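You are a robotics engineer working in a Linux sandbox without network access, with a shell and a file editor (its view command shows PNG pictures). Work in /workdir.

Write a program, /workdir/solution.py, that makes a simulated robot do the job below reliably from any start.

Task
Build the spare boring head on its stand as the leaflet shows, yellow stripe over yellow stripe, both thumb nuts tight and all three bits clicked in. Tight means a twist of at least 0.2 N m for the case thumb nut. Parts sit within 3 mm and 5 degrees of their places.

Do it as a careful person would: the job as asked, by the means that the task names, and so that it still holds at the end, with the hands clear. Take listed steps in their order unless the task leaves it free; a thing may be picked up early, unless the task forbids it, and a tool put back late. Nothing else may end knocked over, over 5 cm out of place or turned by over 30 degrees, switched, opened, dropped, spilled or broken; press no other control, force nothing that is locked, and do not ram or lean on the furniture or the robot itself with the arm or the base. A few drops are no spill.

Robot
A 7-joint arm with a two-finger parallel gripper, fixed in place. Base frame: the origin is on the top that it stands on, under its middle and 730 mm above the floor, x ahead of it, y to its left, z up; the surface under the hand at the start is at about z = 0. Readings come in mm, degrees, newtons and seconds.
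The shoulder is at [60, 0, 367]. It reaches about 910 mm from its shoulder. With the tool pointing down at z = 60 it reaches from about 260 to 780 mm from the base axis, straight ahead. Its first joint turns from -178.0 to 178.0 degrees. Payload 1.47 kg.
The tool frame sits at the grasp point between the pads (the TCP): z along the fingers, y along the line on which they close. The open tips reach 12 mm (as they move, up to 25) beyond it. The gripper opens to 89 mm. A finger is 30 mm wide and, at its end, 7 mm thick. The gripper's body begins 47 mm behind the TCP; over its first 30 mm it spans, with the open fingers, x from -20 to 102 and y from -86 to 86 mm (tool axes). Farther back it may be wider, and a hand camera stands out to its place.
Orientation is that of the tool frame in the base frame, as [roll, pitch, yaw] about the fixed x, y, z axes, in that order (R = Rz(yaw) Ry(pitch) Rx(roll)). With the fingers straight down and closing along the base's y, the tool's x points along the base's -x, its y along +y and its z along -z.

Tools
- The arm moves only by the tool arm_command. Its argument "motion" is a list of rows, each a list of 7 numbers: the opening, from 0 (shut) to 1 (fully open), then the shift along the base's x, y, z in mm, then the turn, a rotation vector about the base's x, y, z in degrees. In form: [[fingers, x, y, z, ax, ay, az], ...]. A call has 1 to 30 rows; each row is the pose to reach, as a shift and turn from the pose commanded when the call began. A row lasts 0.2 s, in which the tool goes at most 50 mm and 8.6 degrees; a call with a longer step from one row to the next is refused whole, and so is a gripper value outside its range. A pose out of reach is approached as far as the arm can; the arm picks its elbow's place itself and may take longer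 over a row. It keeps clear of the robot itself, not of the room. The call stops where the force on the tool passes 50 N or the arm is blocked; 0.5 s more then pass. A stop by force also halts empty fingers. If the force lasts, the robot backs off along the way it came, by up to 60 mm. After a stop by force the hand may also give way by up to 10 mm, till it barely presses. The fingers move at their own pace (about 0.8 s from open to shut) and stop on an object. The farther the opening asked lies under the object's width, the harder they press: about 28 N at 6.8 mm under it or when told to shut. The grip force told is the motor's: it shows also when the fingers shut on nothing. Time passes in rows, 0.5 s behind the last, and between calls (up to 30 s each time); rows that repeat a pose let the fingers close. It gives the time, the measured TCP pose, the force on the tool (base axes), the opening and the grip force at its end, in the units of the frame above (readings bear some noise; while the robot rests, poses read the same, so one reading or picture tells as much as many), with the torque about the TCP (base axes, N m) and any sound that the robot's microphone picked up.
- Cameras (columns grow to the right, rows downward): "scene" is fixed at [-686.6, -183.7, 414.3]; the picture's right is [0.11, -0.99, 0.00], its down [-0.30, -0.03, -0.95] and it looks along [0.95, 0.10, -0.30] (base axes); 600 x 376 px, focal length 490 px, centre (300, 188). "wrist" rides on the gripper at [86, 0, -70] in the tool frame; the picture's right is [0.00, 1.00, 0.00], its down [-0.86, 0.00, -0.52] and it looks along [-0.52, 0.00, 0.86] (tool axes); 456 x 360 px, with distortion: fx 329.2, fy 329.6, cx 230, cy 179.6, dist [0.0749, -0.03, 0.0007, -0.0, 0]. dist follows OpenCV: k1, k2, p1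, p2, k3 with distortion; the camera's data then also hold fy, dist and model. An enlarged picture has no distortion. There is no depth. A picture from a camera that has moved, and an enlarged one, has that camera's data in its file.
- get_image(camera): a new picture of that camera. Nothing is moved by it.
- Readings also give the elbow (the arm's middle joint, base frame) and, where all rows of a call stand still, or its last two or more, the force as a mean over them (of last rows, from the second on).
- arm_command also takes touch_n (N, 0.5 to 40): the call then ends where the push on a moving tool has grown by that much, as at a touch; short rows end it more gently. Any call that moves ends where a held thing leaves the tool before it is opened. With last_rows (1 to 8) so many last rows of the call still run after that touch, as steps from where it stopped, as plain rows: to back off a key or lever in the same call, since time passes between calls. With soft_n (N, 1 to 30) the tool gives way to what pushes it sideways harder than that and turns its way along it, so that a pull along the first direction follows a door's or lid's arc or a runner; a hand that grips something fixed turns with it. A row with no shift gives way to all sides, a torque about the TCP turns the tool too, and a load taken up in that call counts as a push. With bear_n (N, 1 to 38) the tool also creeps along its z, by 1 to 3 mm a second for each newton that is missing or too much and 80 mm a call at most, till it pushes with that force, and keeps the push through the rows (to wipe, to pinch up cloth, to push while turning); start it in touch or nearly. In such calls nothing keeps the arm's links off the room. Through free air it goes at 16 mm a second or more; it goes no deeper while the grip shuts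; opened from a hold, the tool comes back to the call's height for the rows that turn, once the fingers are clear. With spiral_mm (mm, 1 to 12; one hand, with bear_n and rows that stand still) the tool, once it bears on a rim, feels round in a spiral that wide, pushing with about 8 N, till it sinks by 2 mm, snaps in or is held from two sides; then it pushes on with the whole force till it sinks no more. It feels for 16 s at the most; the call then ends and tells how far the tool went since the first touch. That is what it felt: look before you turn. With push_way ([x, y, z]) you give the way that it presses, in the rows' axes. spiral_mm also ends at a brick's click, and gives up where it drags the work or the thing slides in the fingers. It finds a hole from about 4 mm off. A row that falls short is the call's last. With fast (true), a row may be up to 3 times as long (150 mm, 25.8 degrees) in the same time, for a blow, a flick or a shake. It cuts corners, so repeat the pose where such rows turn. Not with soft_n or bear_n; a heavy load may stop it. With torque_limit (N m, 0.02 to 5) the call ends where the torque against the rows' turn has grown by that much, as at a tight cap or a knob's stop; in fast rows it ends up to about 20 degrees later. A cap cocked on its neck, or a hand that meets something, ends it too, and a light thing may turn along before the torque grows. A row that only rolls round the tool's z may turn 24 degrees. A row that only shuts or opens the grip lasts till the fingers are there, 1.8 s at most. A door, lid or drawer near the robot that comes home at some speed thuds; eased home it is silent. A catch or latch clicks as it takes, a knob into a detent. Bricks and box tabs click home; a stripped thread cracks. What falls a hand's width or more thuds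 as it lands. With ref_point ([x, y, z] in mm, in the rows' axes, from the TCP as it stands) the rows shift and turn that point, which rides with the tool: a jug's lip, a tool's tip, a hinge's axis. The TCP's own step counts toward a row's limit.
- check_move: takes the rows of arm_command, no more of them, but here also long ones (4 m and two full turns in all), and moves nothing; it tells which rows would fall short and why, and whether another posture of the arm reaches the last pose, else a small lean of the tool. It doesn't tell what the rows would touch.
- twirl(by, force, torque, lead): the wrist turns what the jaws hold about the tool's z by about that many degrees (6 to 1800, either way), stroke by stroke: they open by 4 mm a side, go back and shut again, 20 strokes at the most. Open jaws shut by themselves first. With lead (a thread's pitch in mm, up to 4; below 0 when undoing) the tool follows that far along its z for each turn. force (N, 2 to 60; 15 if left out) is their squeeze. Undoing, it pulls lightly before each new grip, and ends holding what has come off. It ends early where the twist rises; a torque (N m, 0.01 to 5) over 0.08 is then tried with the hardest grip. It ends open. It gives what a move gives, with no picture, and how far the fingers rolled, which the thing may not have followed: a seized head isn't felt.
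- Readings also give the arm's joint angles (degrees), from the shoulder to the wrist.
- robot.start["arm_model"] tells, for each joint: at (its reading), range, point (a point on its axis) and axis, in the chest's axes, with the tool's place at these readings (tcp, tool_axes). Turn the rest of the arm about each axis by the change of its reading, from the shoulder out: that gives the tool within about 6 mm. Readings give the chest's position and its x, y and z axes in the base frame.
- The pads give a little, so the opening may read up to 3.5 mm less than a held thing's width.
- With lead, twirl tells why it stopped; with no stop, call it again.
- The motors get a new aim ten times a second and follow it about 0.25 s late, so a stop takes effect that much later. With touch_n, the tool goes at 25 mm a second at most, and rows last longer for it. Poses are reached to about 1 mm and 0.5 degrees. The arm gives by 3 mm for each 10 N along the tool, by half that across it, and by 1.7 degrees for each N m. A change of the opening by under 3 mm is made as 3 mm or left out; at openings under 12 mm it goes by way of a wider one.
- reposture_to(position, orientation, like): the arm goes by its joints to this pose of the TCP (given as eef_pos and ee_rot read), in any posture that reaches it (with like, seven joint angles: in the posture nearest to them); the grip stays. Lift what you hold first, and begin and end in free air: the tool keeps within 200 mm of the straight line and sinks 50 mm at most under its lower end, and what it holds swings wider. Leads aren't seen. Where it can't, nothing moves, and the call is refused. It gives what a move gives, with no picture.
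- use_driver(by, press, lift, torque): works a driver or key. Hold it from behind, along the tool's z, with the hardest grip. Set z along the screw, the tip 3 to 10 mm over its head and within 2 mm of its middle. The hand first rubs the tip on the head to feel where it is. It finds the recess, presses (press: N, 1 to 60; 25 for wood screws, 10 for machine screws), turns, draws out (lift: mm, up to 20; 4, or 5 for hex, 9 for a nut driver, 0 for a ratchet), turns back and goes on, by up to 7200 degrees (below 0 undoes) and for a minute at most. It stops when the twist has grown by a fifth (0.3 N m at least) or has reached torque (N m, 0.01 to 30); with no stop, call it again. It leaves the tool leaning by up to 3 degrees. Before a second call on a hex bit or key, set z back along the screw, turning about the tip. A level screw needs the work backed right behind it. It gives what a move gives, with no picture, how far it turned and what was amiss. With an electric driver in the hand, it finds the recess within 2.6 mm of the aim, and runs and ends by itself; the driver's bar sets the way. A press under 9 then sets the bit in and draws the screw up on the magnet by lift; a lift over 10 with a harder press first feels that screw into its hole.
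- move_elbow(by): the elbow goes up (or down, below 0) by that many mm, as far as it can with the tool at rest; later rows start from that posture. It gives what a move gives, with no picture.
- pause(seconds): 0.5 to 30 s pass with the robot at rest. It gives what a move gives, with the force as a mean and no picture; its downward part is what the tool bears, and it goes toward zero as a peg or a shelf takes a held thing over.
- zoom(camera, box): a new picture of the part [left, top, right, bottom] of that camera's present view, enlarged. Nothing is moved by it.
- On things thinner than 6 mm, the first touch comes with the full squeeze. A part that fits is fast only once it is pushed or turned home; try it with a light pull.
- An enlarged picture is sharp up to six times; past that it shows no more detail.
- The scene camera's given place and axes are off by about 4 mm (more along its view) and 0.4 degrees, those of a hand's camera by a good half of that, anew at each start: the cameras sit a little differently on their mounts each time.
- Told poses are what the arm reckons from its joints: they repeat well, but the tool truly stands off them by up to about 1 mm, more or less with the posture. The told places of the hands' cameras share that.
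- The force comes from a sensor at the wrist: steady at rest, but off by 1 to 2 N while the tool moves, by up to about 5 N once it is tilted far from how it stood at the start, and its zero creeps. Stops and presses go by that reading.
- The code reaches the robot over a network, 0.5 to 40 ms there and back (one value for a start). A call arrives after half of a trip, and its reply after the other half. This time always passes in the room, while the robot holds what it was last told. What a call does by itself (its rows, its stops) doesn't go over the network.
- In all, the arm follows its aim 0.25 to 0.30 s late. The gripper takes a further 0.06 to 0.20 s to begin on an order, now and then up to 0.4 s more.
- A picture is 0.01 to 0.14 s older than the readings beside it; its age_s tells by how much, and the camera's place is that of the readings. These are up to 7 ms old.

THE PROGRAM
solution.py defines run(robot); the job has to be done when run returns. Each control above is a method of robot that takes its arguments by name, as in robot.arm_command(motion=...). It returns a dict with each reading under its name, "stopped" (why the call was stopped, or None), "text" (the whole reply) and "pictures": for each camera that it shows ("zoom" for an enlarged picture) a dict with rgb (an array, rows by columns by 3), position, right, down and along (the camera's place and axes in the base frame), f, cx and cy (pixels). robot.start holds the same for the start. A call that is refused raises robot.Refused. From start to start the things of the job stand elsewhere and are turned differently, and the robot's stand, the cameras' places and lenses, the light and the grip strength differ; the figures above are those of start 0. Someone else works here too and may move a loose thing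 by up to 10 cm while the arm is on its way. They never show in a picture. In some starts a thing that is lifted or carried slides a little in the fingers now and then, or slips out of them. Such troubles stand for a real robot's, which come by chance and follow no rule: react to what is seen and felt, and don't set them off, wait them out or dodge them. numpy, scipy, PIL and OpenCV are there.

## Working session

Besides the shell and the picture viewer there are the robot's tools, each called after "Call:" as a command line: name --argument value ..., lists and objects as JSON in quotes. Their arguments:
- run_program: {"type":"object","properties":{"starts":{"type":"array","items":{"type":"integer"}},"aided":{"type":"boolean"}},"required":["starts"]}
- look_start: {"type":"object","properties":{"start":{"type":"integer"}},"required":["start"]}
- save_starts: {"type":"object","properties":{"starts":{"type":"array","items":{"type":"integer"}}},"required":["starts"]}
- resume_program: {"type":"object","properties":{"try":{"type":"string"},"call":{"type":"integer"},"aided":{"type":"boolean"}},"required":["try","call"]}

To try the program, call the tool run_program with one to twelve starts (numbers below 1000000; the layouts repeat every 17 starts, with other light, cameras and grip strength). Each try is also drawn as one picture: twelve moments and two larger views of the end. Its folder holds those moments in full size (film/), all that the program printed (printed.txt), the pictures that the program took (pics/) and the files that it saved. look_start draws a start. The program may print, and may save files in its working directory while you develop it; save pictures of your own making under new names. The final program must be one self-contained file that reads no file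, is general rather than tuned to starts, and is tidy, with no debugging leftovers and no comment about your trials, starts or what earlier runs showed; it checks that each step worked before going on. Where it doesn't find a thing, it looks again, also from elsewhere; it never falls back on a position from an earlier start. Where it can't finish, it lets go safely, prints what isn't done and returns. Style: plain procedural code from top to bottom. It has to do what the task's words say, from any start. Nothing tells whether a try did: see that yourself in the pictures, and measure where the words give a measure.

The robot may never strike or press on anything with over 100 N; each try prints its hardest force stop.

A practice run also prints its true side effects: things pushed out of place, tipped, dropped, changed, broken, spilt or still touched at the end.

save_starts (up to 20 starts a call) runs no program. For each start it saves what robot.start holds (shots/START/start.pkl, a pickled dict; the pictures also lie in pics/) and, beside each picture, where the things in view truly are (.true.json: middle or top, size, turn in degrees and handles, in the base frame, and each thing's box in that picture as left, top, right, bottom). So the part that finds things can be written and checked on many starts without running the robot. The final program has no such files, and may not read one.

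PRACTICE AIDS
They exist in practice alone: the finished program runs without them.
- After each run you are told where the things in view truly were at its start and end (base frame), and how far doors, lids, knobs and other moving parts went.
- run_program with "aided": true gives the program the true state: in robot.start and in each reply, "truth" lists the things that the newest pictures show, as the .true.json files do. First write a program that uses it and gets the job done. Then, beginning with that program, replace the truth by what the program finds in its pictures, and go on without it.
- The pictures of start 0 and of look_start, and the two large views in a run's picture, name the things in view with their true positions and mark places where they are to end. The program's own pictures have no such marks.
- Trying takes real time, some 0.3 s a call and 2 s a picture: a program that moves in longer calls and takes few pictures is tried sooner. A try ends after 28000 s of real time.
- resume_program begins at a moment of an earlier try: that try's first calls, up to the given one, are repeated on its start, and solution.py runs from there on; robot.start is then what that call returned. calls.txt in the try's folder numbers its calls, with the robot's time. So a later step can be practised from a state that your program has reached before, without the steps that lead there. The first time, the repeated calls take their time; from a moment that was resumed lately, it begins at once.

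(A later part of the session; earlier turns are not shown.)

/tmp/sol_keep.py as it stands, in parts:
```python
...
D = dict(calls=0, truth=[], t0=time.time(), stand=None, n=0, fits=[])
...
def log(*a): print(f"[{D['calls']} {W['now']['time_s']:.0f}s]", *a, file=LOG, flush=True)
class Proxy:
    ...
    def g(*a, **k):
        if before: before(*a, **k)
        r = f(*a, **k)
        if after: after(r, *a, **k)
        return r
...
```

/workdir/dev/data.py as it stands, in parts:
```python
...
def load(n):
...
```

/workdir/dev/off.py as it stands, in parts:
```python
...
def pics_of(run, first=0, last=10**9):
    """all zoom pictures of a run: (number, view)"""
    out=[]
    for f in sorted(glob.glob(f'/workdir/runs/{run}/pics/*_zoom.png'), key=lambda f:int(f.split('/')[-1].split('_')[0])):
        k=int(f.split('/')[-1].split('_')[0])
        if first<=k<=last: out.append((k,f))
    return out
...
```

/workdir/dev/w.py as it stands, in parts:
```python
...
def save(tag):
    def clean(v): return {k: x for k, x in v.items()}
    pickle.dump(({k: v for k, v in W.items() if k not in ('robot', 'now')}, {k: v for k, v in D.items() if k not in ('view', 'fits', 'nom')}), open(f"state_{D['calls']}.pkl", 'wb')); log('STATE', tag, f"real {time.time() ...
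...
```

Call:
run_program --starts '[420,421,422,423,424,433]'

```text
start 420: the program ran to its end; ended at 1884 s after 1217 calls; force stops 0; side effects: none; picture: runs/056_start420/film.png
truly, at the start (base frame, mm): bronze bush middle [285.0, 733.0, 9.0], turned -112.0 degrees; side spindle middle [377.0, 487.0, 30.0], turned -59.0 degrees; needle bearing middle [172.0, 199.0, 6.0], turned -24.0 degrees; drive spindle middle [373.0, 695.0, 34.0], turned 84.0 degrees; needle bearing middle [193.0, 140.0, 6.0], turned 67.0 degrees; needle bearing middle [373.0, 229.0, 6.0], turned 131.0 degrees; case thumb nut middle [409.0, 434.0, 9.0], turned -148.0 degrees; case thumb nut middle [210.0, 540.0, 9.0], turned -172.0 degrees; dowel drill middle [292.0, 241.0, 34.0], turned 176.0 degrees; hinge cup bit middle [402.0, 285.0, 12.0], turned -78.0 degrees; dowel drill middle [288.0, 187.0, 34.0], turned 176.0 degrees; leaflet middle [565.0, 338.0, 133.0], turned -85.0 degrees; bit holder middle [288.0, 187.0, 11.0], turned -94.0 degrees
truly, at the end (base frame, mm): side spindle middle [255.0, 376.0, 80.0], turned -44.0 degrees; drive spindle middle [262.0, 400.0, 75.0], turned 77.0 degrees; side spindle middle [255.0, 424.0, 80.0], turned 99.0 degrees; gear case middle [258.0, 400.0, 76.0], turned -90.0 degrees; case thumb nut middle [258.0, 468.0, 105.0], turned -75.0 degrees; case thumb nut middle [258.0, 332.0, 105.0], turned -129.0 degrees; dowel drill middle [255.0, 376.0, 120.0], turned -170.0 degrees; hinge cup bit middle [261.0, 400.0, 120.0], turned 89.0 degrees; dowel drill middle [255.0, 424.0, 120.0], turned -153.0 degrees; spindle holder middle [108.0, 555.0, 14.0], turned -96.0 degrees; bit holder middle [288.0, 187.0,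 11.0], turned -94.0 degrees; leaflet middle [565.0, 338.0, 133.0], turned -85.0 degrees
The boring head is built.

start 421: the program ran to its end; ended at 1456 s after 1056 calls; force stops 0; side effects: none; picture: runs/056_start421/film.png
truly, at the start (base frame, mm): bronze bush middle [464.0, 565.0, 9.0], turned -147.0 degrees; side spindle middle [306.0, 622.0, 30.0], turned 155.0 degrees; bronze bush middle [307.0, 453.0, 9.0], turned -61.0 degrees; drive spindle middle [31.0, 474.0, 34.0], turned 90.0 degrees; needle bearing middle [143.0, 217.0, 6.0], turned 1.0 degrees; bronze bush middle [109.0, 679.0, 9.0], turned 127.0 degrees; side spindle middle [364.0, 505.0, 30.0], turned -20.0 degrees; dowel pin middle [200.0, 414.0, 14.0], turned 149.0 degrees; dowel pin middle [349.0, 368.0, 14.0], turned 2.0 degrees; gear case middle [393.0, -76.0, 20.0], turned -24.0 degrees; case thumb nut middle [450.0, 588.0, 9.0], turned 32.0 degrees; case thumb nut middle [341.0, 243.0, 9.0], turned 30.0 degrees; dowel drill middle [289.0, 131.0, 34.0], turned -178.0 degrees; hinge cup bit middle [380.0, 90.0, 12.0], turned -32.0 degrees; spindle holder middle [222.0, 551.0, 14.0], turned -90.0 degrees; bit holder middle [291.0, 77.0, 11.0], turned -88.0 degrees
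truly, at the end (base frame, mm): side spindle middle [255.0, 324.0, 80.0], turned -169.0 degrees; drive spindle middle [261.0, 300.0, 75.0], turned 55.0 degrees; gear case middle [259.0, 300.0, 76.0], turned -90.0 degrees; case thumb nut middle [258.0, 368.0, 105.0], turned 111.0 degrees; case thumb nut middle [258.0, 232.0, 105.0], turned 153.0 degrees; dowel drill middle [255.0, 276.0, 120.0], turned 158.0 degrees; hinge cup bit middle [261.0, 300.0, 120.0], turned 96.0 degrees; dowel drill middle [255.0, 324.0, 120.0], turned 166.0 degrees; spindle holder middle [220.0, 552.0, 14.0], turned -89.0 degrees; leaflet middle [562.0, 291.0, 133.0], turned -92.0 degrees; bit holder middle [291.0, 77.0, 11.0], turned -88.0 degrees
The boring head is built.

start 422: the program ran to its end; ended at 1259 s after 900 calls; force stops 0; side effects: none; picture: runs/056_start422/film.png
truly, at the start (base frame, mm): needle bearing middle [-71.0, -470.0, 6.0], turned -63.0 degrees; bronze bush middle [453.0, -119.0, 9.0], turned -31.0 degrees; drive spindle middle [560.0, -30.0, 34.0], turned 65.0 degrees; needle bearing middle [194.0, -393.0, 6.0], turned -128.0 degrees; bronze bush middle [409.0, 205.0, 9.0], turned 19.0 degrees; side spindle middle [344.0, -57.0, 30.0], turned -107.0 degrees; needle bearing middle [4.0, -507.0, 6.0], turned 47.0 degrees; dowel pin middle [433.0, -73.0, 14.0], turned 58.0 degrees; gear case middle [-93.0, -215.0, 20.0], turned -170.0 degrees; case thumb nut middle [331.0, -121.0, 9.0], turned -18.0 degrees; case thumb nut middle [272.0, -314.0, 9.0], turned 81.0 degrees; dowel drill middle [115.0, -341.0, 34.0], turned 130.0 degrees; hinge cup bit middle [-4.0, -323.0, 12.0], turned 141.0 degrees; dowel drill middle [73.0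, -375.0, 34.0], turned 130.0 degrees; leaflet middle [415.0, -365.0, 133.0], turned -134.0 degrees; bit holder middle [73.0, -375.0, 11.0], turned -140.0 degrees
truly, at the end (base frame, mm): side spindle middle [163.0, -198.0, 80.0], turned -130.0 degrees; drive spindle middle [184.0, -185.0, 75.0], turned 58.0 degrees; side spindle middle [196.0, -163.0, 80.0], turned -97.0 degrees; gear case middle [182.0, -183.0, 76.0], turned -135.0 degrees; case thumb nut middle [231.0, -134.0, 105.0], turned 43.0 degrees; case thumb nut middle [134.0, -231.0, 105.0], turned 104.0 degrees; dowel drill middle [163.0, -198.0, 120.0], turned -148.0 degrees; hinge cup bit middle [184.0, -185.0, 120.0], turned -142.0 degrees; dowel drill middle [196.0, -163.0, 120.0], turned -141.0 degrees; bit holder middle [73.0, -375.0, 11.0], turned -140.0 degrees; leaflet middle [415.0, -365.0, 133.0], turned -134.0 degrees; spindle holder middle [331.0, 30.0, 14.0], turned -135.0 degrees
The boring head is built.

start 423: the program ran to its end; ended at 1640 s after 1171 calls; force stops 0; side effects: none; picture: runs/056_start423/film.png
truly, at the start (base frame, mm): bronze bush middle [349.0, 135.0, 9.0], turned 103.0 degrees; side spindle middle [291.0, -115.0, 30.0], turned -108.0 degrees; bronze bush middle [367.0, -59.0, 9.0], turned -142.0 degrees; drive spindle middle [491.0, -82.0, 34.0], turned -52.0 degrees; needle bearing middle [65.0, -356.0, 6.0], turned 27.0 degrees; bronze bush middle [274.0, 95.0, 9.0], turned 47.0 degrees; side spindle middle [359.0, 18.0, 43.0], turned -151.0 degrees; needle bearing middle [63.0, -537.0, 6.0], turned -107.0 degrees; dowel pin middle [458.0, -26.0, 14.0], turned 124.0 degrees; dowel pin middle [301.0, -274.0, 14.0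], turned 50.0 degrees; gear case middle [-53.0, -285.0, 20.0], turned -127.0 degrees; case thumb nut middle [378.0, -136.0, 9.0], turned 37.0 degrees; case thumb nut middle [319.0, 213.0, 9.0], turned 148.0 degrees; dowel drill middle [24.0, -403.0, 34.0], turned 120.0 degrees; hinge cup bit middle [121.0, -387.0, 12.0], turned 166.0 degrees; dowel drill middle [-22.0, -430.0, 34.0], turned 120.0 degrees
truly, at the end (base frame, mm): side spindle middle [162.0, -198.0, 80.0], turned -81.0 degrees; drive spindle middle [149.0, -219.0, 75.0], turned -112.0 degrees; side spindle middle [128.0, -232.0, 80.0], turned -16.0 degrees; gear case middle [147.0, -218.0, 76.0], turned -135.0 degrees; case thumb nut middle [195.0, -170.0, 105.0], turned 84.0 degrees; case thumb nut middle [99.0, -266.0, 105.0], turned -153.0 degrees; dowel drill middle [162.0, -198.0, 120.0], turned -157.0 degrees; hinge cup bit middle [149.0, -219.0, 120.0], turned -136.0 degrees; dowel drill middle [128.0, -232.0, 120.0], turned 124.0 degrees; bit holder middle [-23.0, -430.0, 11.0], turned -150.0 degrees; leaflet middle [413.0, -361.0, 133.0], turned -135.0 degrees; spindle holder middle [296.0, -6.0, 14.0], turned -135.0 degrees
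The boring head is built.

start 424: the program ran to its end; ended at 1451 s after 1040 calls; force stops 0; side effects: none; picture: runs/056_start424/film.png
truly, at the start (base frame, mm): bronze bush middle [146.0, 553.0, 9.0], turned 151.0 degrees; side spindle middle [370.0, 410.0, 30.0], turned -97.0 degrees; needle bearing middle [368.0, 329.0, 6.0], turned 114.0 degrees; bronze bush middle [348.0, 609.0, 9.0], turned -16.0 degrees; drive spindle middle [311.0, 473.0, 34.0], turned 30.0 degrees; needle bearing middle [363.0, 56.0, 6.0], turned 43.0 degrees; bronze bush middle [224.0, 718.0, 9.0], turned 130.0 degrees; side spindle middle [90.0, 583.0, 30.0], turned -20.0 degrees; needle bearing middle [369.0, 169.0, 6.0], turned 87.0 degrees; dowel pin middle [327.0, 356.0, 14.0], turned -23.0 degrees; gear case middle [194.0, -59.0, 20.0], turned 99.0 degrees; case thumb nut middle [316.0, 714.0, 9.0], turned -71.0 degrees; case thumb nut middle [303.0, 619.0, 9.0], turned -63.0 degrees; dowel drill middle [300.0, 145.0, 34.0], turned 178.0 degrees; hinge cup bit middle [290.0, -47.0, 12.0], turned 47.0 degrees; dowel drill middle [298.0, 91.0, 34.0], turned 178.0 degrees
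truly, at the end (base frame, mm): side spindle middle [255.0, 324.0, 80.0], turned -45.0 degrees; drive spindle middle [261.0, 300.0, 75.0], turned 22.0 degrees; side spindle middle [255.0, 276.0, 80.0], turned -36.0 degrees; gear case middle [258.0, 300.0, 76.0], turned -90.0 degrees; case thumb nut middle [258.0, 232.0, 105.0], turned 18.0 degrees; case thumb nut middle [258.0, 368.0, 105.0], turned 37.0 degrees; dowel drill middle [255.0, 324.0, 120.0], turned 163.0 degrees; hinge cup bit middle [261.0, 300.0, 120.0], turned 89.0 degrees; dowel drill middle [255.0, 276.0, 120.0], turned 156.0 degrees; leaflet middle [523.0, 239.0, 133.0], turned -83.0 degrees; spindle holder middle [213.0, 555.0, 14.0], turned -90.0 degrees; bit holder middle [298.0, 91.0, 11.0], turned -92.0 degrees
The boring head is built.

start 433: the program ran to its end; ended at 1393 s after 1020 calls; force stops 0; side effects: none; picture: runs/056_start433/film.png
truly, at the start (base frame, mm): bronze bush middle [730.0, 340.0, 9.0], turned -100.0 degrees; side spindle middle [573.0, 436.0, 30.0], turned 50.0 degrees; needle bearing middle [573.0, 63.0, 6.0], turned 74.0 degrees; bronze bush middle [692.0, 123.0, 9.0], turned 78.0 degrees; drive spindle middle [542.0, 477.0, 34.0], turned -102.0 degrees; needle bearing middle [422.0, -128.0, 6.0], turned -17.0 degrees; bronze bush middle [605.0, 182.0, 9.0], turned 126.0 degrees; side spindle middle [519.0, 320.0, 30.0], turned 174.0 degrees; needle bearing middle [195.0, -100.0, 6.0], turned -63.0 degrees; dowel pin middle [614.0, 77.0, 14.0], turned -53.0 degrees; gear case middle [218.0, 136.0, 20.0], turned -167.0 degrees; case thumb nut middle [674.0, 236.0, 9.0], turned 97.0 degrees; case thumb nut middle [630.0, 137.0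, 9.0], turned 166.0 degrees; dowel drill middle [367.0, -10.0, 34.0], turned 139.0 degrees; hinge cup bit middle [216.0, -25.0, 12.0], turned -134.0 degrees; dowel drill middle [332.0, -51.0, 34.0], turned 139.0 degrees
truly, at the end (base frame, mm): side spindle middle [447.0, 85.0, 80.0], turned 46.0 degrees; drive spindle middle [467.0, 98.0, 75.0], turned -132.0 degrees; side spindle middle [480.0, 119.0, 80.0], turned -164.0 degrees; gear case middle [465.0, 100.0, 76.0], turned -135.0 degrees; case thumb nut middle [417.0, 52.0, 105.0], turned 171.0 degrees; case thumb nut middle [513.0, 148.0, 105.0], turned -114.0 degrees; dowel drill middle [447.0, 85.0, 120.0], turned 155.0 degrees; hinge cup bit middle [467.0, 98.0, 120.0], turned 42.0 degrees; dowel drill middle [480.0, 119.0, 120.0], turned 123.0 degrees; bit holder middle [332.0, -51.0, 11.0], turned -131.0 degrees; spindle holder middle [614.0, 313.0, 14.0], turned -135.0 degrees; leaflet middle [633.0, -153.0, 133.0], turned -134.0 degrees
The boring head is built.
```

```bash
cd /workdir && cmp solution.py bak/clean_056.py && echo same && python3 - <<'E'
from PIL import Image
ims=[Image.open(f'/workdir/runs/056_start{n}/film.png').crop((0,600,1280,1000)).resize((800,250),Image.LANCZOS) for n in (420,421,422,423,424,433)]
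M=Image.new('RGB',(1600,750))
for k,i in enumerate(ims): M.paste(i,(k%2*800,k//2*250))
M.save('/tmp/m.png')
E
```

```text
same
```

View /tmp/m.png

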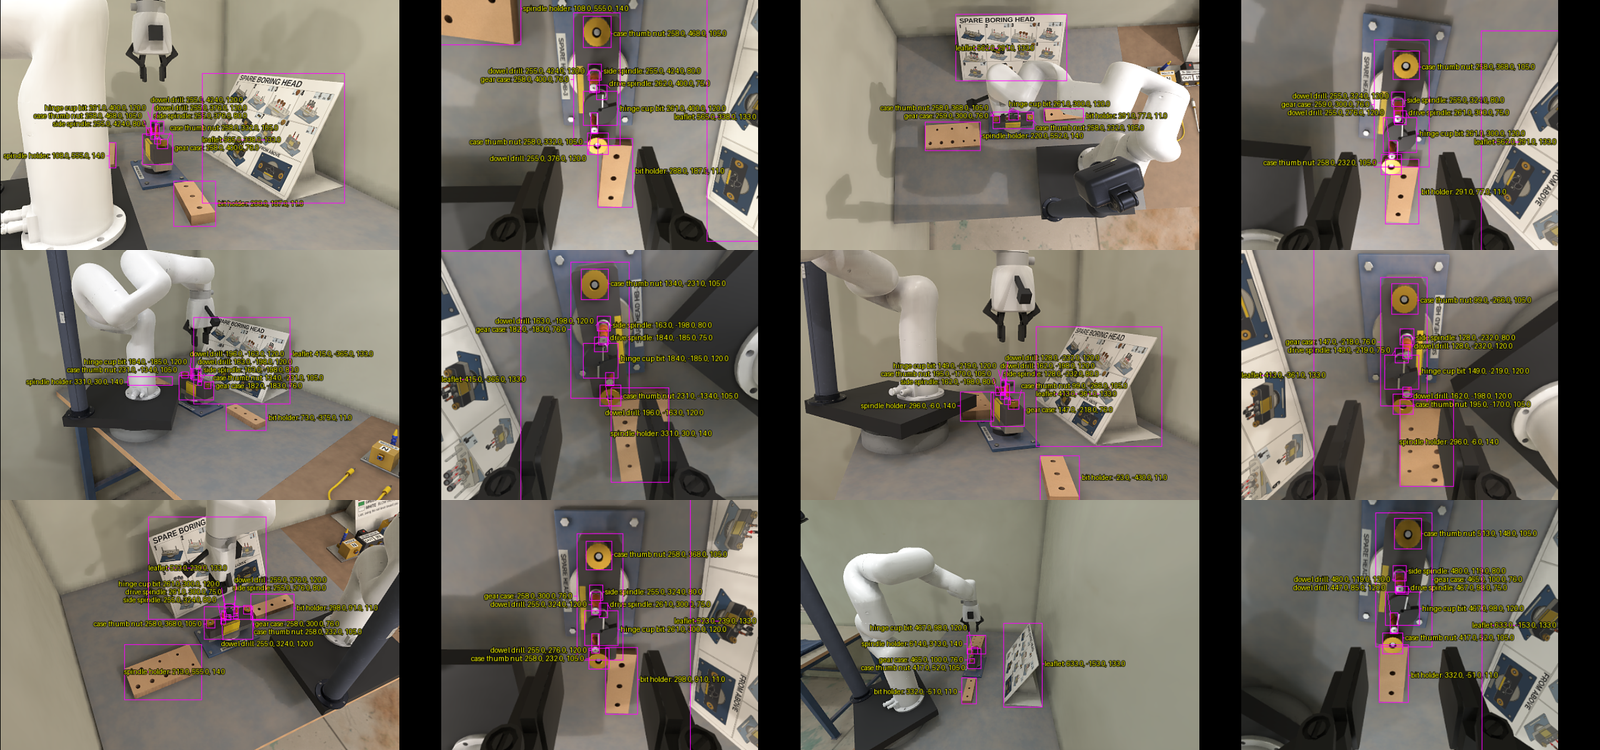

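Call:
run_program --starts '[425,426,430,431,434,436]'

```text
start 425: the program ran to its end; ended at 1427 s after 990 calls; force stops 0; side effects: none; picture: runs/057_start425/film.png
truly, at the start (base frame, mm): bronze bush middle [468.0, 280.0, 9.0], turned 143.0 degrees; needle bearing middle [348.0, -170.0, 6.0], turned 176.0 degrees; drive spindle middle [585.0, -86.0, 34.0], turned 40.0 degrees; needle bearing middle [392.0, -119.0, 6.0], turned 123.0 degrees; bronze bush middle [362.0, -109.0, 9.0], turned -12.0 degrees; needle bearing middle [222.0, -326.0, 6.0], turned -20.0 degrees; gear case middle [-50.0, -226.0, 20.0], turned 55.0 degrees; case thumb nut middle [282.0, -204.0, 9.0], turned 119.0 degrees; case thumb nut middle [515.0, 93.0, 9.0], turned -140.0 degrees; dowel drill middle [138.0, -281.0, 34.0], turned 112.0 degrees; hinge cup bit middle [148.0, -380.0, 12.0], turned -149.0 degrees; dowel drill middle [88.0, -301.0, 34.0], turned 112.0 degrees; spindle holder middle [294.0, 156.0, 14.0], turned -103.0 degrees
truly, at the end (base frame, mm): side spindle middle [234.0, -126.0, 80.0], turned 164.0 degrees; drive spindle middle [255.0, -114.0, 75.0], turned 61.0 degrees; side spindle middle [268.0, -92.0, 80.0], turned -38.0 degrees; gear case middle [253.0, -111.0, 76.0], turned -135.0 degrees; case thumb nut middle [301.0, -64.0, 105.0], turned -137.0 degrees; case thumb nut middle [205.0, -160.0, 105.0], turned -176.0 degrees; dowel drill middle [234.0, -126.0, 120.0], turned 142.0 degrees; hinge cup bit middle [255.0, -114.0, 120.0], turned 44.0 degrees; dowel drill middle [268.0, -93.0, 120.0], turned -166.0 degrees; leaflet middle [405.0, -349.0, 133.0], turned -133.0 degrees; spindle holder middle [294.0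, 156.0, 14.0], turned -103.0 degrees; bit holder middle [88.0, -301.0, 11.0], turned -158.0 degrees
The boring head is built.

start 426: the program ran to its end; ended at 1367 s after 1004 calls; force stops 0; side effects: none; picture: runs/057_start426/film.png
truly, at the start (base frame, mm): bronze bush middle [788.0, -87.0, 9.0], turned -139.0 degrees; side spindle middle [721.0, -144.0, 30.0], turned -113.0 degrees; needle bearing middle [483.0, -184.0, 6.0], turned 66.0 degrees; bronze bush middle [639.0, -105.0, 9.0], turned 41.0 degrees; drive spindle middle [662.0, -207.0, 34.0], turned -164.0 degrees; bronze bush middle [614.0, -204.0, 9.0], turned 52.0 degrees; side spindle middle [833.0, 55.0, 30.0], turned 172.0 degrees; needle bearing middle [55.0, -201.0, 6.0], turned 127.0 degrees; dowel pin middle [577.0, 65.0, 14.0], turned -4.0 degrees; dowel pin middle [796.0, 48.0, 14.0], turned 161.0 degrees; gear case middle [194.0, 121.0, 20.0], turned 178.0 degrees; case thumb nut middle [432.0, -171.0, 9.0], turned -135.0 degrees; case thumb nut middle [545.0, -213.0, 9.0], turned -27.0 degrees; hinge cup bit middle [207.0, 11.0, 12.0], turned 89.0 degrees; spindle holder middle [655.0, -13.0, 14.0], turned -180.0 degrees
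truly, at the end (base frame, mm): side spindle middle [424.0, -55.0, 80.0], turned -84.0 degrees; drive spindle middle [400.0, -61.0, 75.0], turned -149.0 degrees; gear case middle [400.0, -57.0, 76.0], turned 180.0 degrees; case thumb nut middle [468.0, -58.0, 105.0], turned -45.0 degrees; case thumb nut middle [332.0, -58.0, 105.0], turned 66.0 degrees; dowel drill middle [376.0, -55.0, 120.0], turned 103.0 degrees; hinge cup bit middle [400.0, -61.0, 120.0], turned 6.0 degrees; dowel drill middle [424.0, -55.0, 120.0], turned 51.0 degrees; spindle holder middle [655.0, -13.0, 14.0], turned -180.0 degrees; leaflet middle [435.0, -353.0, 133.0], turned 178.0 degrees; bit holder middle [234.0, -182.0, 11.0], turned 163.0 degrees
The boring head is built.

start 430: the program ran to its end; ended at 1559 s after 1115 calls; force stops 0; side effects: none; picture: runs/057_start430/film.png
truly, at the start (base frame, mm): bronze bush middle [285.0, -180.0, 9.0], turned -20.0 degrees; needle bearing middle [51.0, -570.0, 6.0], turned -65.0 degrees; drive spindle middle [303.0, -174.0, 34.0], turned -28.0 degrees; needle bearing middle [-136.0, -477.0, 6.0], turned -83.0 degrees; side spindle middle [429.0, -59.0, 30.0], turned -89.0 degrees; needle bearing middle [-122.0, -418.0, 6.0], turned -46.0 degrees; dowel pin middle [420.0, -99.0, 14.0], turned -158.0 degrees; gear case middle [-129.0, -297.0, 20.0], turned -135.0 degrees; case thumb nut middle [120.0, -392.0, 9.0], turned -88.0 degrees; case thumb nut middle [360.0, -142.0, 9.0], turned 61.0 degrees; dowel drill middle [56.0, -349.0, 34.0], turned 139.0 degrees; hinge cup bit middle [48.0, -477.0, 12.0], turned 167.0 degrees; dowel drill middle [21.0, -389.0, 34.0], turned 139.0 degrees; leaflet middle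 [368.0, -396.0, 133.0], turned -133.0 degrees; bit holder middle [21.0, -389.0, 11.0], turned -131.0 degrees
truly, at the end (base frame, mm): side spindle middle [162.0, -198.0, 80.0], turned 144.0 degrees; drive spindle middle [149.0, -220.0, 75.0], turned -112.0 degrees; side spindle middle [128.0, -233.0, 80.0], turned 132.0 degrees; gear case middle [147.0, -218.0, 76.0], turned -135.0 degrees; case thumb nut middle [195.0, -170.0, 105.0], turned -36.0 degrees; case thumb nut middle [99.0, -266.0, 105.0], turned 67.0 degrees; dowel drill middle [162.0, -198.0, 120.0], turned -146.0 degrees; hinge cup bit middle [149.0, -220.0, 120.0], turned -137.0 degrees; dowel drill middle [128.0, -233.0, 120.0], turned 146.0 degrees; bit holder middle [21.0, -389.0, 11.0], turned -131.0 degrees; leaflet middle [368.0, -396.0, 133.0], turned -133.0 degrees; spindle holder middle [293.0, -11.0, 14.0], turned -136.0 degrees
The boring head is built.

start 431: the program ran to its end; ended at 1642 s after 1192 calls; force stops 0; side effects: none; picture: runs/057_start431/film.png
truly, at the start (base frame, mm): side spindle middle [403.0, -287.0, 30.0], turned 168.0 degrees; needle bearing middle [196.0, -113.0, 6.0], turned 57.0 degrees; bronze bush middle [339.0, -176.0, 9.0], turned -22.0 degrees; drive spindle middle [527.0, -282.0, 34.0], turned 10.0 degrees; needle bearing middle [207.0, 173.0, 6.0], turned -19.0 degrees; side spindle middle [595.0, -239.0, 30.0], turned -124.0 degrees; needle bearing middle [228.0, 235.0, 6.0], turned -155.0 degrees; dowel pin middle [325.0, -218.0, 14.0], turned 120.0 degrees; gear case middle [403.0, 132.0, 20.0], turned 96.0 degrees; case thumb nut middle [469.0, -314.0, 9.0], turned 7.0 degrees; case thumb nut middle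 [718.0, -285.0, 9.0], turned 7.0 degrees; dowel drill middle [234.0, -26.0, 34.0], turned 45.0 degrees; hinge cup bit middle [280.0, 43.0, 12.0], turned -94.0 degrees; dowel drill middle [196.0, 12.0, 34.0], turned 45.0 degrees; spindle holder middle [614.0, -134.0, 14.0], turned 117.0 degrees; bit holder middle [196.0, 12.0, 11.0], turned 135.0 degrees
truly, at the end (base frame, mm): side spindle middle [402.0, -127.0, 80.0], turned 175.0 degrees; drive spindle middle [381.0, -114.0, 75.0], turned 19.0 degrees; side spindle middle [369.0, -93.0, 80.0], turned -164.0 degrees; gear case middle [384.0, -112.0, 76.0], turned 135.0 degrees; case thumb nut middle [431.0, -160.0, 105.0], turned 65.0 degrees; case thumb nut middle [335.0, -64.0, 105.0], turned 52.0 degrees; dowel drill middle [402.0, -127.0, 120.0], turned 0.0 degrees; hinge cup bit middle [381.0, -114.0, 120.0], turned -40.0 degrees; dowel drill middle [369.0, -93.0, 120.0], turned 0.0 degrees; spindle holder middle [614.0, -134.0, 14.0], turned 117.0 degrees; leaflet middle [223.0, -364.0, 133.0], turned 132.0 degrees; bit holder middle [196.0, 12.0, 11.0], turned 135.0 degrees
The boring head is built.

start 434: the program ran to its end; ended at 1477 s after 1036 calls; force stops 0; side effects: none; picture: runs/057_start434/film.png
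truly, at the start (base frame, mm): bronze bush middle [530.0, 122.0, 9.0], turned 86.0 degrees; side spindle middle [349.0, -104.0, 28.0], turned 34.0 degrees; needle bearing middle [234.0, -269.0, 6.0], turned 23.0 degrees; bronze bush middle [408.0, 243.0, 9.0], turned -160.0 degrees; drive spindle middle [415.0, -78.0, 34.0], turned 27.0 degrees; bronze bush middle [207.0, 78.0, 10.0], turned 123.0 degrees; side spindle middle [513.0, 11.0, 30.0], turned 27.0 degrees; needle bearing middle [207.0, -326.0, 6.0], turned -137.0 degrees; case thumb nut middle [243.0, 143.0, 9.0], turned -177.0 degrees; case thumb nut middle [420.0, 330.0, 9.0], turned -168.0 degrees; dowel drill middle [142.0, -288.0, 34.0], turned 139.0 degrees; dowel drill middle [106.0, -328.0, 34.0], turned 139.0 degrees; spindle holder middle [383.0, 83.0, 14.0], turned -135.0 degrees
truly, at the end (base frame, mm): drive spindle middle [255.0, -114.0, 75.0], turned 61.0 degrees; side spindle middle [268.0, -93.0, 80.0], turned 87.0 degrees; gear case middle [252.0, -112.0, 76.0], turned -135.0 degrees; case thumb nut middle [301.0, -64.0, 105.0], turned 93.0 degrees; case thumb nut middle [205.0, -160.0, 105.0], turned -122.0 degrees; dowel drill middle [233.0, -127.0, 120.0], turned -131.0 degrees; hinge cup bit middle [255.0, -114.0, 120.0], turned 54.0 degrees; dowel drill middle [268.0, -93.0, 120.0], turned -163.0 degrees; spindle holder middle [383.0, 83.0, 14.0], turned -135.0 degrees; leaflet middle [412.0, -324.0, 133.0], turned -131.0 degrees; bit holder middle [107.0, -328.0, 11.0], turned -131.0 degrees
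The boring head is built.

start 436: the program ran to its end; ended at 1536 s after 1114 calls; force stops 0; side effects: none; picture: runs/057_start436/film.png
truly, at the start (base frame, mm): bronze bush middle [615.0, -36.0, 9.0], turned -2.0 degrees; side spindle middle [689.0, -342.0, 30.0], turned 128.0 degrees; needle bearing middle [270.0, -335.0, 6.0], turned -155.0 degrees; bronze bush middle [552.0, -284.0, 9.0], turned -74.0 degrees; drive spindle middle [432.0, -407.0, 34.0], turned -155.0 degrees; needle bearing middle [383.0, -388.0, 6.0], turned 7.0 degrees; bronze bush middle [554.0, -399.0, 9.0], turned -153.0 degrees; side spindle middle [493.0, -377.0, 30.0], turned 88.0 degrees; needle bearing middle [275.0, -395.0, 6.0], turned -58.0 degrees; dowel pin middle [655.0, -407.0, 14.0], turned -51.0 degrees; dowel pin middle [634.0, -353.0, 14.0], turned 119.0 degrees; gear case middle [259.0, -84.0, 20.0], turned -156.0 degrees; case thumb nut middle [511.0, -175.0, 9.0], turned 19.0 degrees; case thumb nut middle [576.0, -350.0, 9.0], turned 120.0 degrees; dowel drill middle [202.0, -323.0, 34.0], turned 100.0 degrees; hinge cup bit middle [74.0, -204.0, 12.0], turned -105.0 degrees
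truly, at the end (base frame, mm): side spindle middle [425.0, -255.0, 80.0], turned 177.0 degrees; drive spindle middle [400.0, -261.0, 75.0], turned -149.0 degrees; side spindle middle [376.0, -255.0, 80.0], turned 110.0 degrees; gear case middle [400.0, -258.0, 76.0], turned 180.0 degrees; case thumb nut middle [332.0, -258.0, 105.0], turned 5.0 degrees; case thumb nut middle [468.0, -258.0, 105.0], turned -161.0 degrees; dowel drill middle [376.0, -255.0, 120.0], turned 130.0 degrees; hinge cup bit middle [400.0, -261.0, 120.0], turned -2.0 degrees; dowel drill middle [425.0, -255.0, 120.0], turned 107.0 degrees; leaflet middle [370.0, -558.0, 133.0], turned -174.0 degrees; spindle holder middle [682.0, -144.0, 14.0], turned -170.0 degrees; bit holder middle [148.0, -332.0, 11.0], turned -170.0 degrees
The boring head is built.
```

```bash
cd /workdir && cat > dev/chk.py <<'E'
import glob,json,sys,numpy as np,cv2,re
def pics(run):
    out=[]
    for f in sorted(glob.glob(f'/workdir/runs/{run}/pics/*_zoom.png'),key=lambda f:int(f.split('/')[-1].split('_')[0])):
        out.append((int(f.split('/')[-1].split('_')[0]),f,json.load(open(f[:-4]+'.json'))))
    return out
def calls(run):
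    C=[l.split() for l in open(f'/workdir/runs/{run}/calls.txt') if l[0].isdigit()]
    return [(int(c[0]),float(c[1]),c[3]) for c in C]
def looks(run):
    """groups of zooms: (call, time, n tiles, picture)"""
    C=calls(run); P=pics(run); Z=[c for c in C if c[2]=='zoom']; assert len(Z)==len(P),(len(Z),len(P)); G=[]
    for z,p in zip(Z,P):
        if G and z[0]==G[-1]['last']+1: G[-1]['n']+=1; G[-1]['last']=z[0]
        else: G.append(dict(call=z[0],last=z[0],t=z[1],n=1,f=p[1],d=p[2]))
    return C,G
def aim(d,z):
    ray=np.array([(228-d['cx'])/d['f'],(180-d['cy'])/d['f'],1])@np.array([d['right'],d['down'],d['along']]); p=np.array(d['position'])
    return p+ray*(z-p[2])/min(ray[2],-.05)
def tile(g,txt,s=.56):
    im=cv2.resize(cv2.imread(g['f']),None,fx=s,fy=s,interpolation=cv2.INTER_AREA); cv2.putText(im,txt,(3,13),0,.45,(0,255,0),1); return im
def sheet(ims,cols,out='/tmp/m.png'):
    h,w=ims[0].shape[:2]; M=np.zeros((h*((len(ims)+cols-1)//cols),w*cols,3),np.uint8)
    for k,i in enumerate(ims): M[k//cols*h:k//cols*h+i.shape[0],k%cols*w:k%cols*w+i.shape[1]]=i[:h,:w]
    cv2.imwrite(out,M)
E
python3 - <<'E'
exec(open('/workdir/dev/chk.py').read())
runs=[r.split('/')[-1] for r in sorted(glob.glob('/workdir/runs/05[67]_*'))]; ims=[]
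for r in runs:
    C,G=looks(r); k=max(i for i,g in enumerate(G) if g['n']==4 and G[i-1]['n']==1 and G[i+1]['n']==1 and g['call']<C[-1][0]-200)
    ims+= [tile(G[k-1],f"{r[-3:]} {G[k-1]['call']}",.7)]
    print(r,[ (g['call']) for g in G if g['n']==4 and g['t']>220])
sheet(ims,4)
E
```

```text
056_start420 [933]
056_start421 [766]Traceback (most recent call last):
  File "<stdin>", line 4, in <module>
ValueError: max() iterable argument is empty
```

View /tmp/m.png

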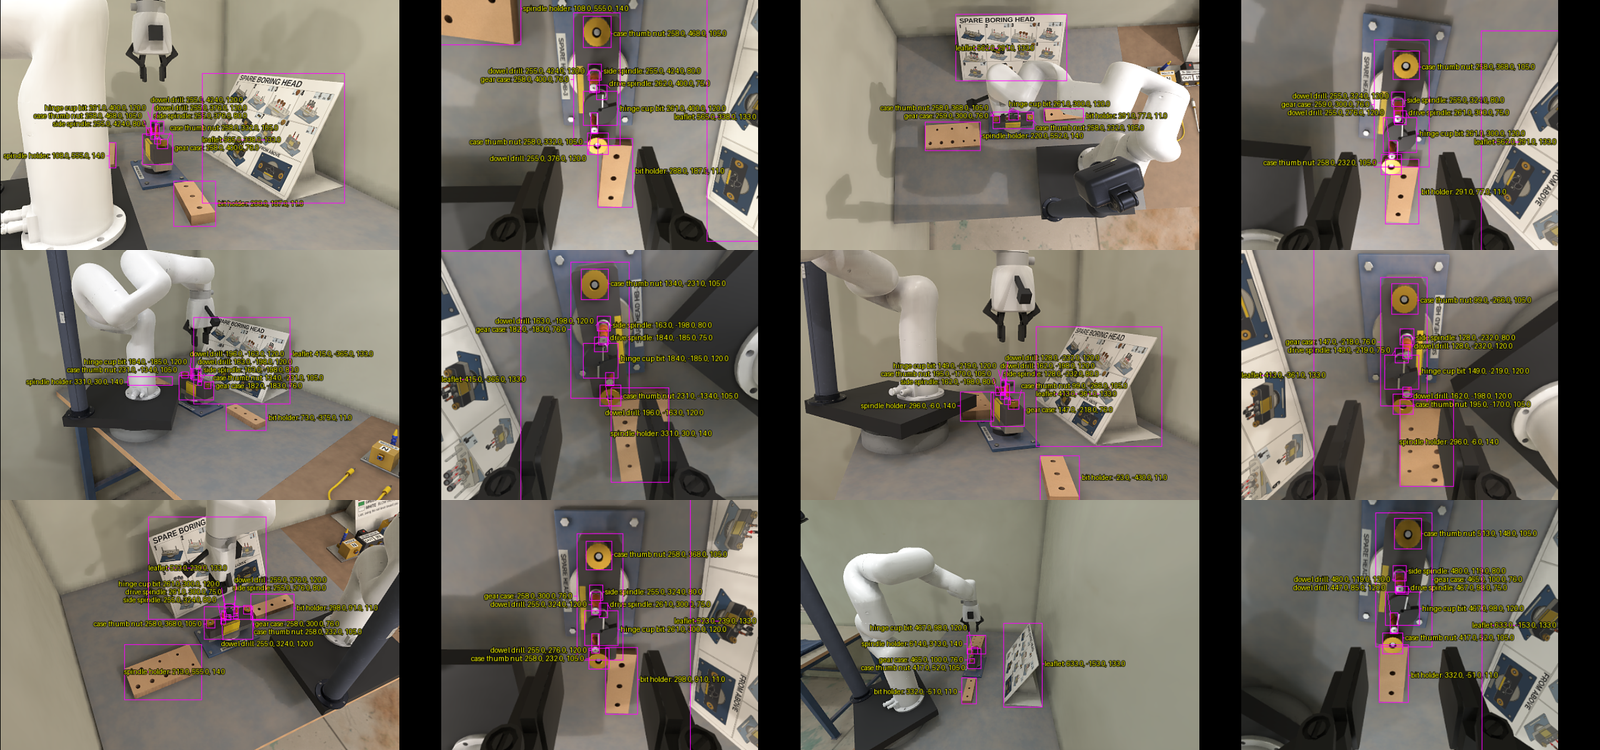

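```bash
cd /workdir && rm /tmp/m.png; python3 - <<'E'
exec(open('/workdir/dev/chk.py').read())
runs=[r.split('/')[-1] for r in sorted(glob.glob('/workdir/runs/05[67]_*'))]; ims=[]
for r in runs:
    C,G=looks(r); ks=[i for i,g in enumerate(G) if g['n']==4 and G[i-1]['n']==1 and 500<g['call']<C[-1][0]-180]
    print(r,[ (g['call']) for g in G if g['n']==4 and g['t']>220], [G[k]['call'] for k in ks])
    def red(g):
        b,gr,rr=np.moveaxis(np.log(cv2.imread(g['f']).astype(float)+6),-1,0); return ((rr-gr>.45)&(gr-b<.2)).mean()
    k=max((k-1 for k in ks),key=lambda k:red(G[k]))
    ims+= [tile(G[k],f"{r[-3:]} {G[k]['call']}",.7)]
sheet(ims,4)
E
```

```text
056_start420 [933] [933]
056_start421 [766] [766]
056_start422 [588, 605, 610, 615, 621] [588]
056_start423 [365, 370, 375, 380, 630, 635, 640, 645, 650, 655, 840] [630, 840]
056_start424 [714, 734, 739, 744, 750] [714]
056_start433 [745] [745]
057_start425 [709] [709]
057_start426 [700, 719, 724, 729, 735] [700]
057_start430 [793] [793]
057_start431 [590, 595, 600, 872] [590, 872]
057_start434 [703, 723, 728, 733, 739] [703]
057_start436 [784] [784]
```

View /tmp/m.png

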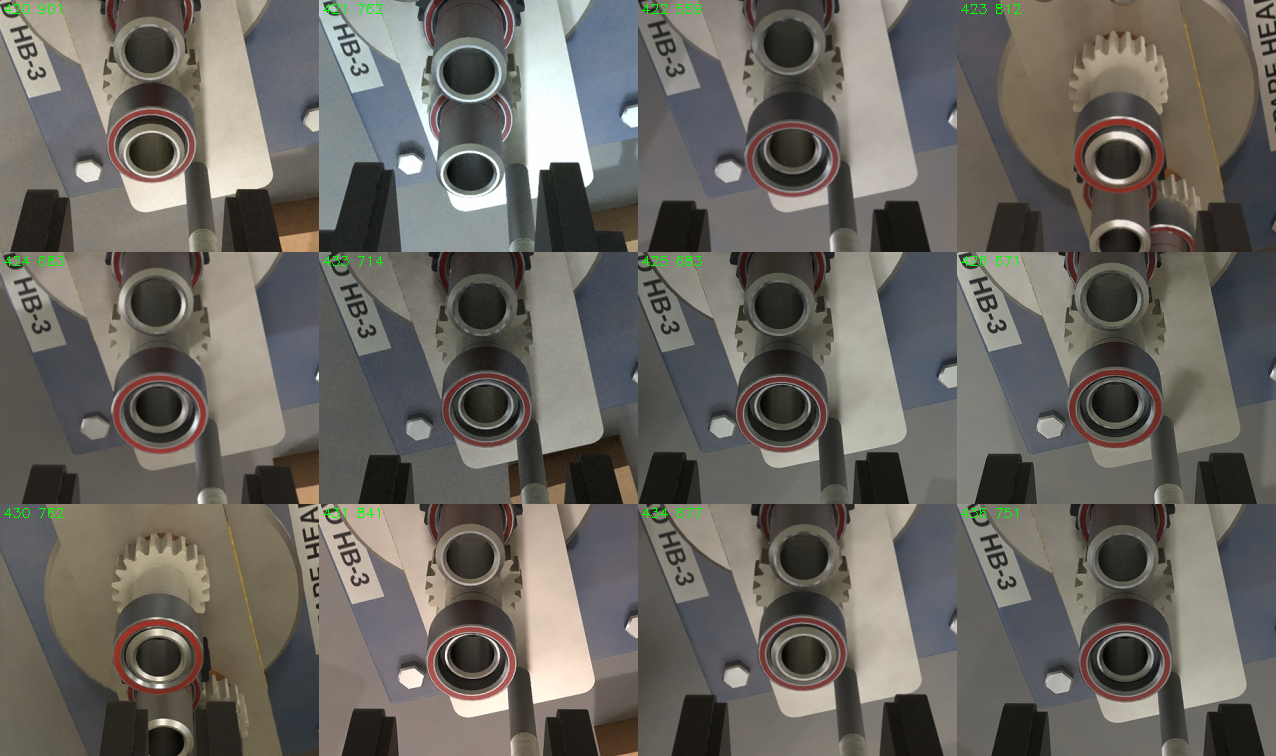

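```bash
cd /workdir && cat > dev/eps.py <<'E'
exec(open('/workdir/dev/chk.py').read())
runs=[r.split('/')[-1] for p in sys.argv[1:] for r in sorted(glob.glob(f'/workdir/runs/{p}_*'))]; ims=[]
def meet(a,b):
    P=[np.array(g['d']['position']) for g in (a,b)]; D=[aim(g['d'],0)-p for g,p in zip((a,b),P)]; D=[d/np.linalg.norm(d) for d in D]
    t=np.linalg.lstsq(np.c_[D[0],-D[1]],P[1]-P[0],rcond=None)[0]; x,y=P[0]+t[0]*D[0],P[1]+t[1]*D[1]
    return (x+y)/2,np.linalg.norm(x-y),np.degrees(np.arccos(np.clip(D[0]@D[1],-1,1)))
for r in runs:
    C,G=looks(r); kind={c[0]:c[2] for c in C}
    # first pick = first run of >=4 arm commands
    first=next(c[0] for c in C if all(kind.get(c[0]+j)=='arm_command' for j in range(4)))
    last=-99
    for i in range(1,len(G)-1):
        a,b=G[i],G[i+1]
        between=[kind[c] for c in range(a['last']+1,b['call'])]
        if a['call']>first and a['n']==b['n']==1 and between and set(between)=={'reposture_to'}:
            x,miss,ang=meet(a,b)
            if miss<25 and ang>20 and a['call']-last>12:
                seq=''.join(kind[c][0] for c in range(G[i-1]['last']+1,a['call']))
                print(r[-3:],a['call'],x.round(),seq[-30:],len(seq))
                ims+=[tile(G[i-1],f"{r[-3:]} before {G[i-1]['call']}",.45),tile(a,f"{a['call']}",.45)]
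            last=a['call']
sheet(ims,8)
E
python3 dev/eps.py 056 057
```

```text
420 825 [256. 424.  95.] ar 2
421 296 [247. 251.  64.] ar 2
421 419 [109. 679.  10.] aaaaar 6
421 468 [255. 276.  61.] ar 2
422 247 [ 138. -211.   64.] arrr 4
422 319 [ 197. -164.   62.] ar 2
423 225 [ 190. -191.   63.] arrr 4
423 279 [ 103. -245.   63.] arrr 4
423 360 [367. -59.  10.] aaaaaaar 8
423 386 [404. -55.  10.] ar 2
423 549 [ 149. -221.   85.] ar 2
423 574 [ 161. -200.   87.] arrr 4
423 588 [358.  18.  44.] aaaaaaar 8
423 625 [ 107. -309.   12.] aaaaaarrar 10
423 971 [318. 213.  10.] aaaaaaar 8
433 202 [509. 127.  64.] ar 2
426 211 [451. -70.  64.] ar 2
430 548 [ 161. -199.   87.] arrr 4
430 584 [ 128. -232.   86.] ar 2
430 619 [ 149. -219.   95.] ar 2
431 407 [506. 163.  10.] arrr 4
431 585 [228. 236.   6.] aaaaaaar 8
434 208 [298. -85.  64.] ar 2
434 263 [ 210. -139.   63.] ar 2
434 488 [ 235. -127.   87.] ar 2
436 242 [ 450. -269.   63.] ar 2
436 548 [ 425. -254.   88.] ar 2
436 574 [ 376. -254.   86.] ar 2
436 993 [ 332. -256.  112.] ar 2
436 1050 [  74. -202.   12.] aaaaaarrr 9
436 1063 [  75. -202.   13.] aaaaaar 7
```

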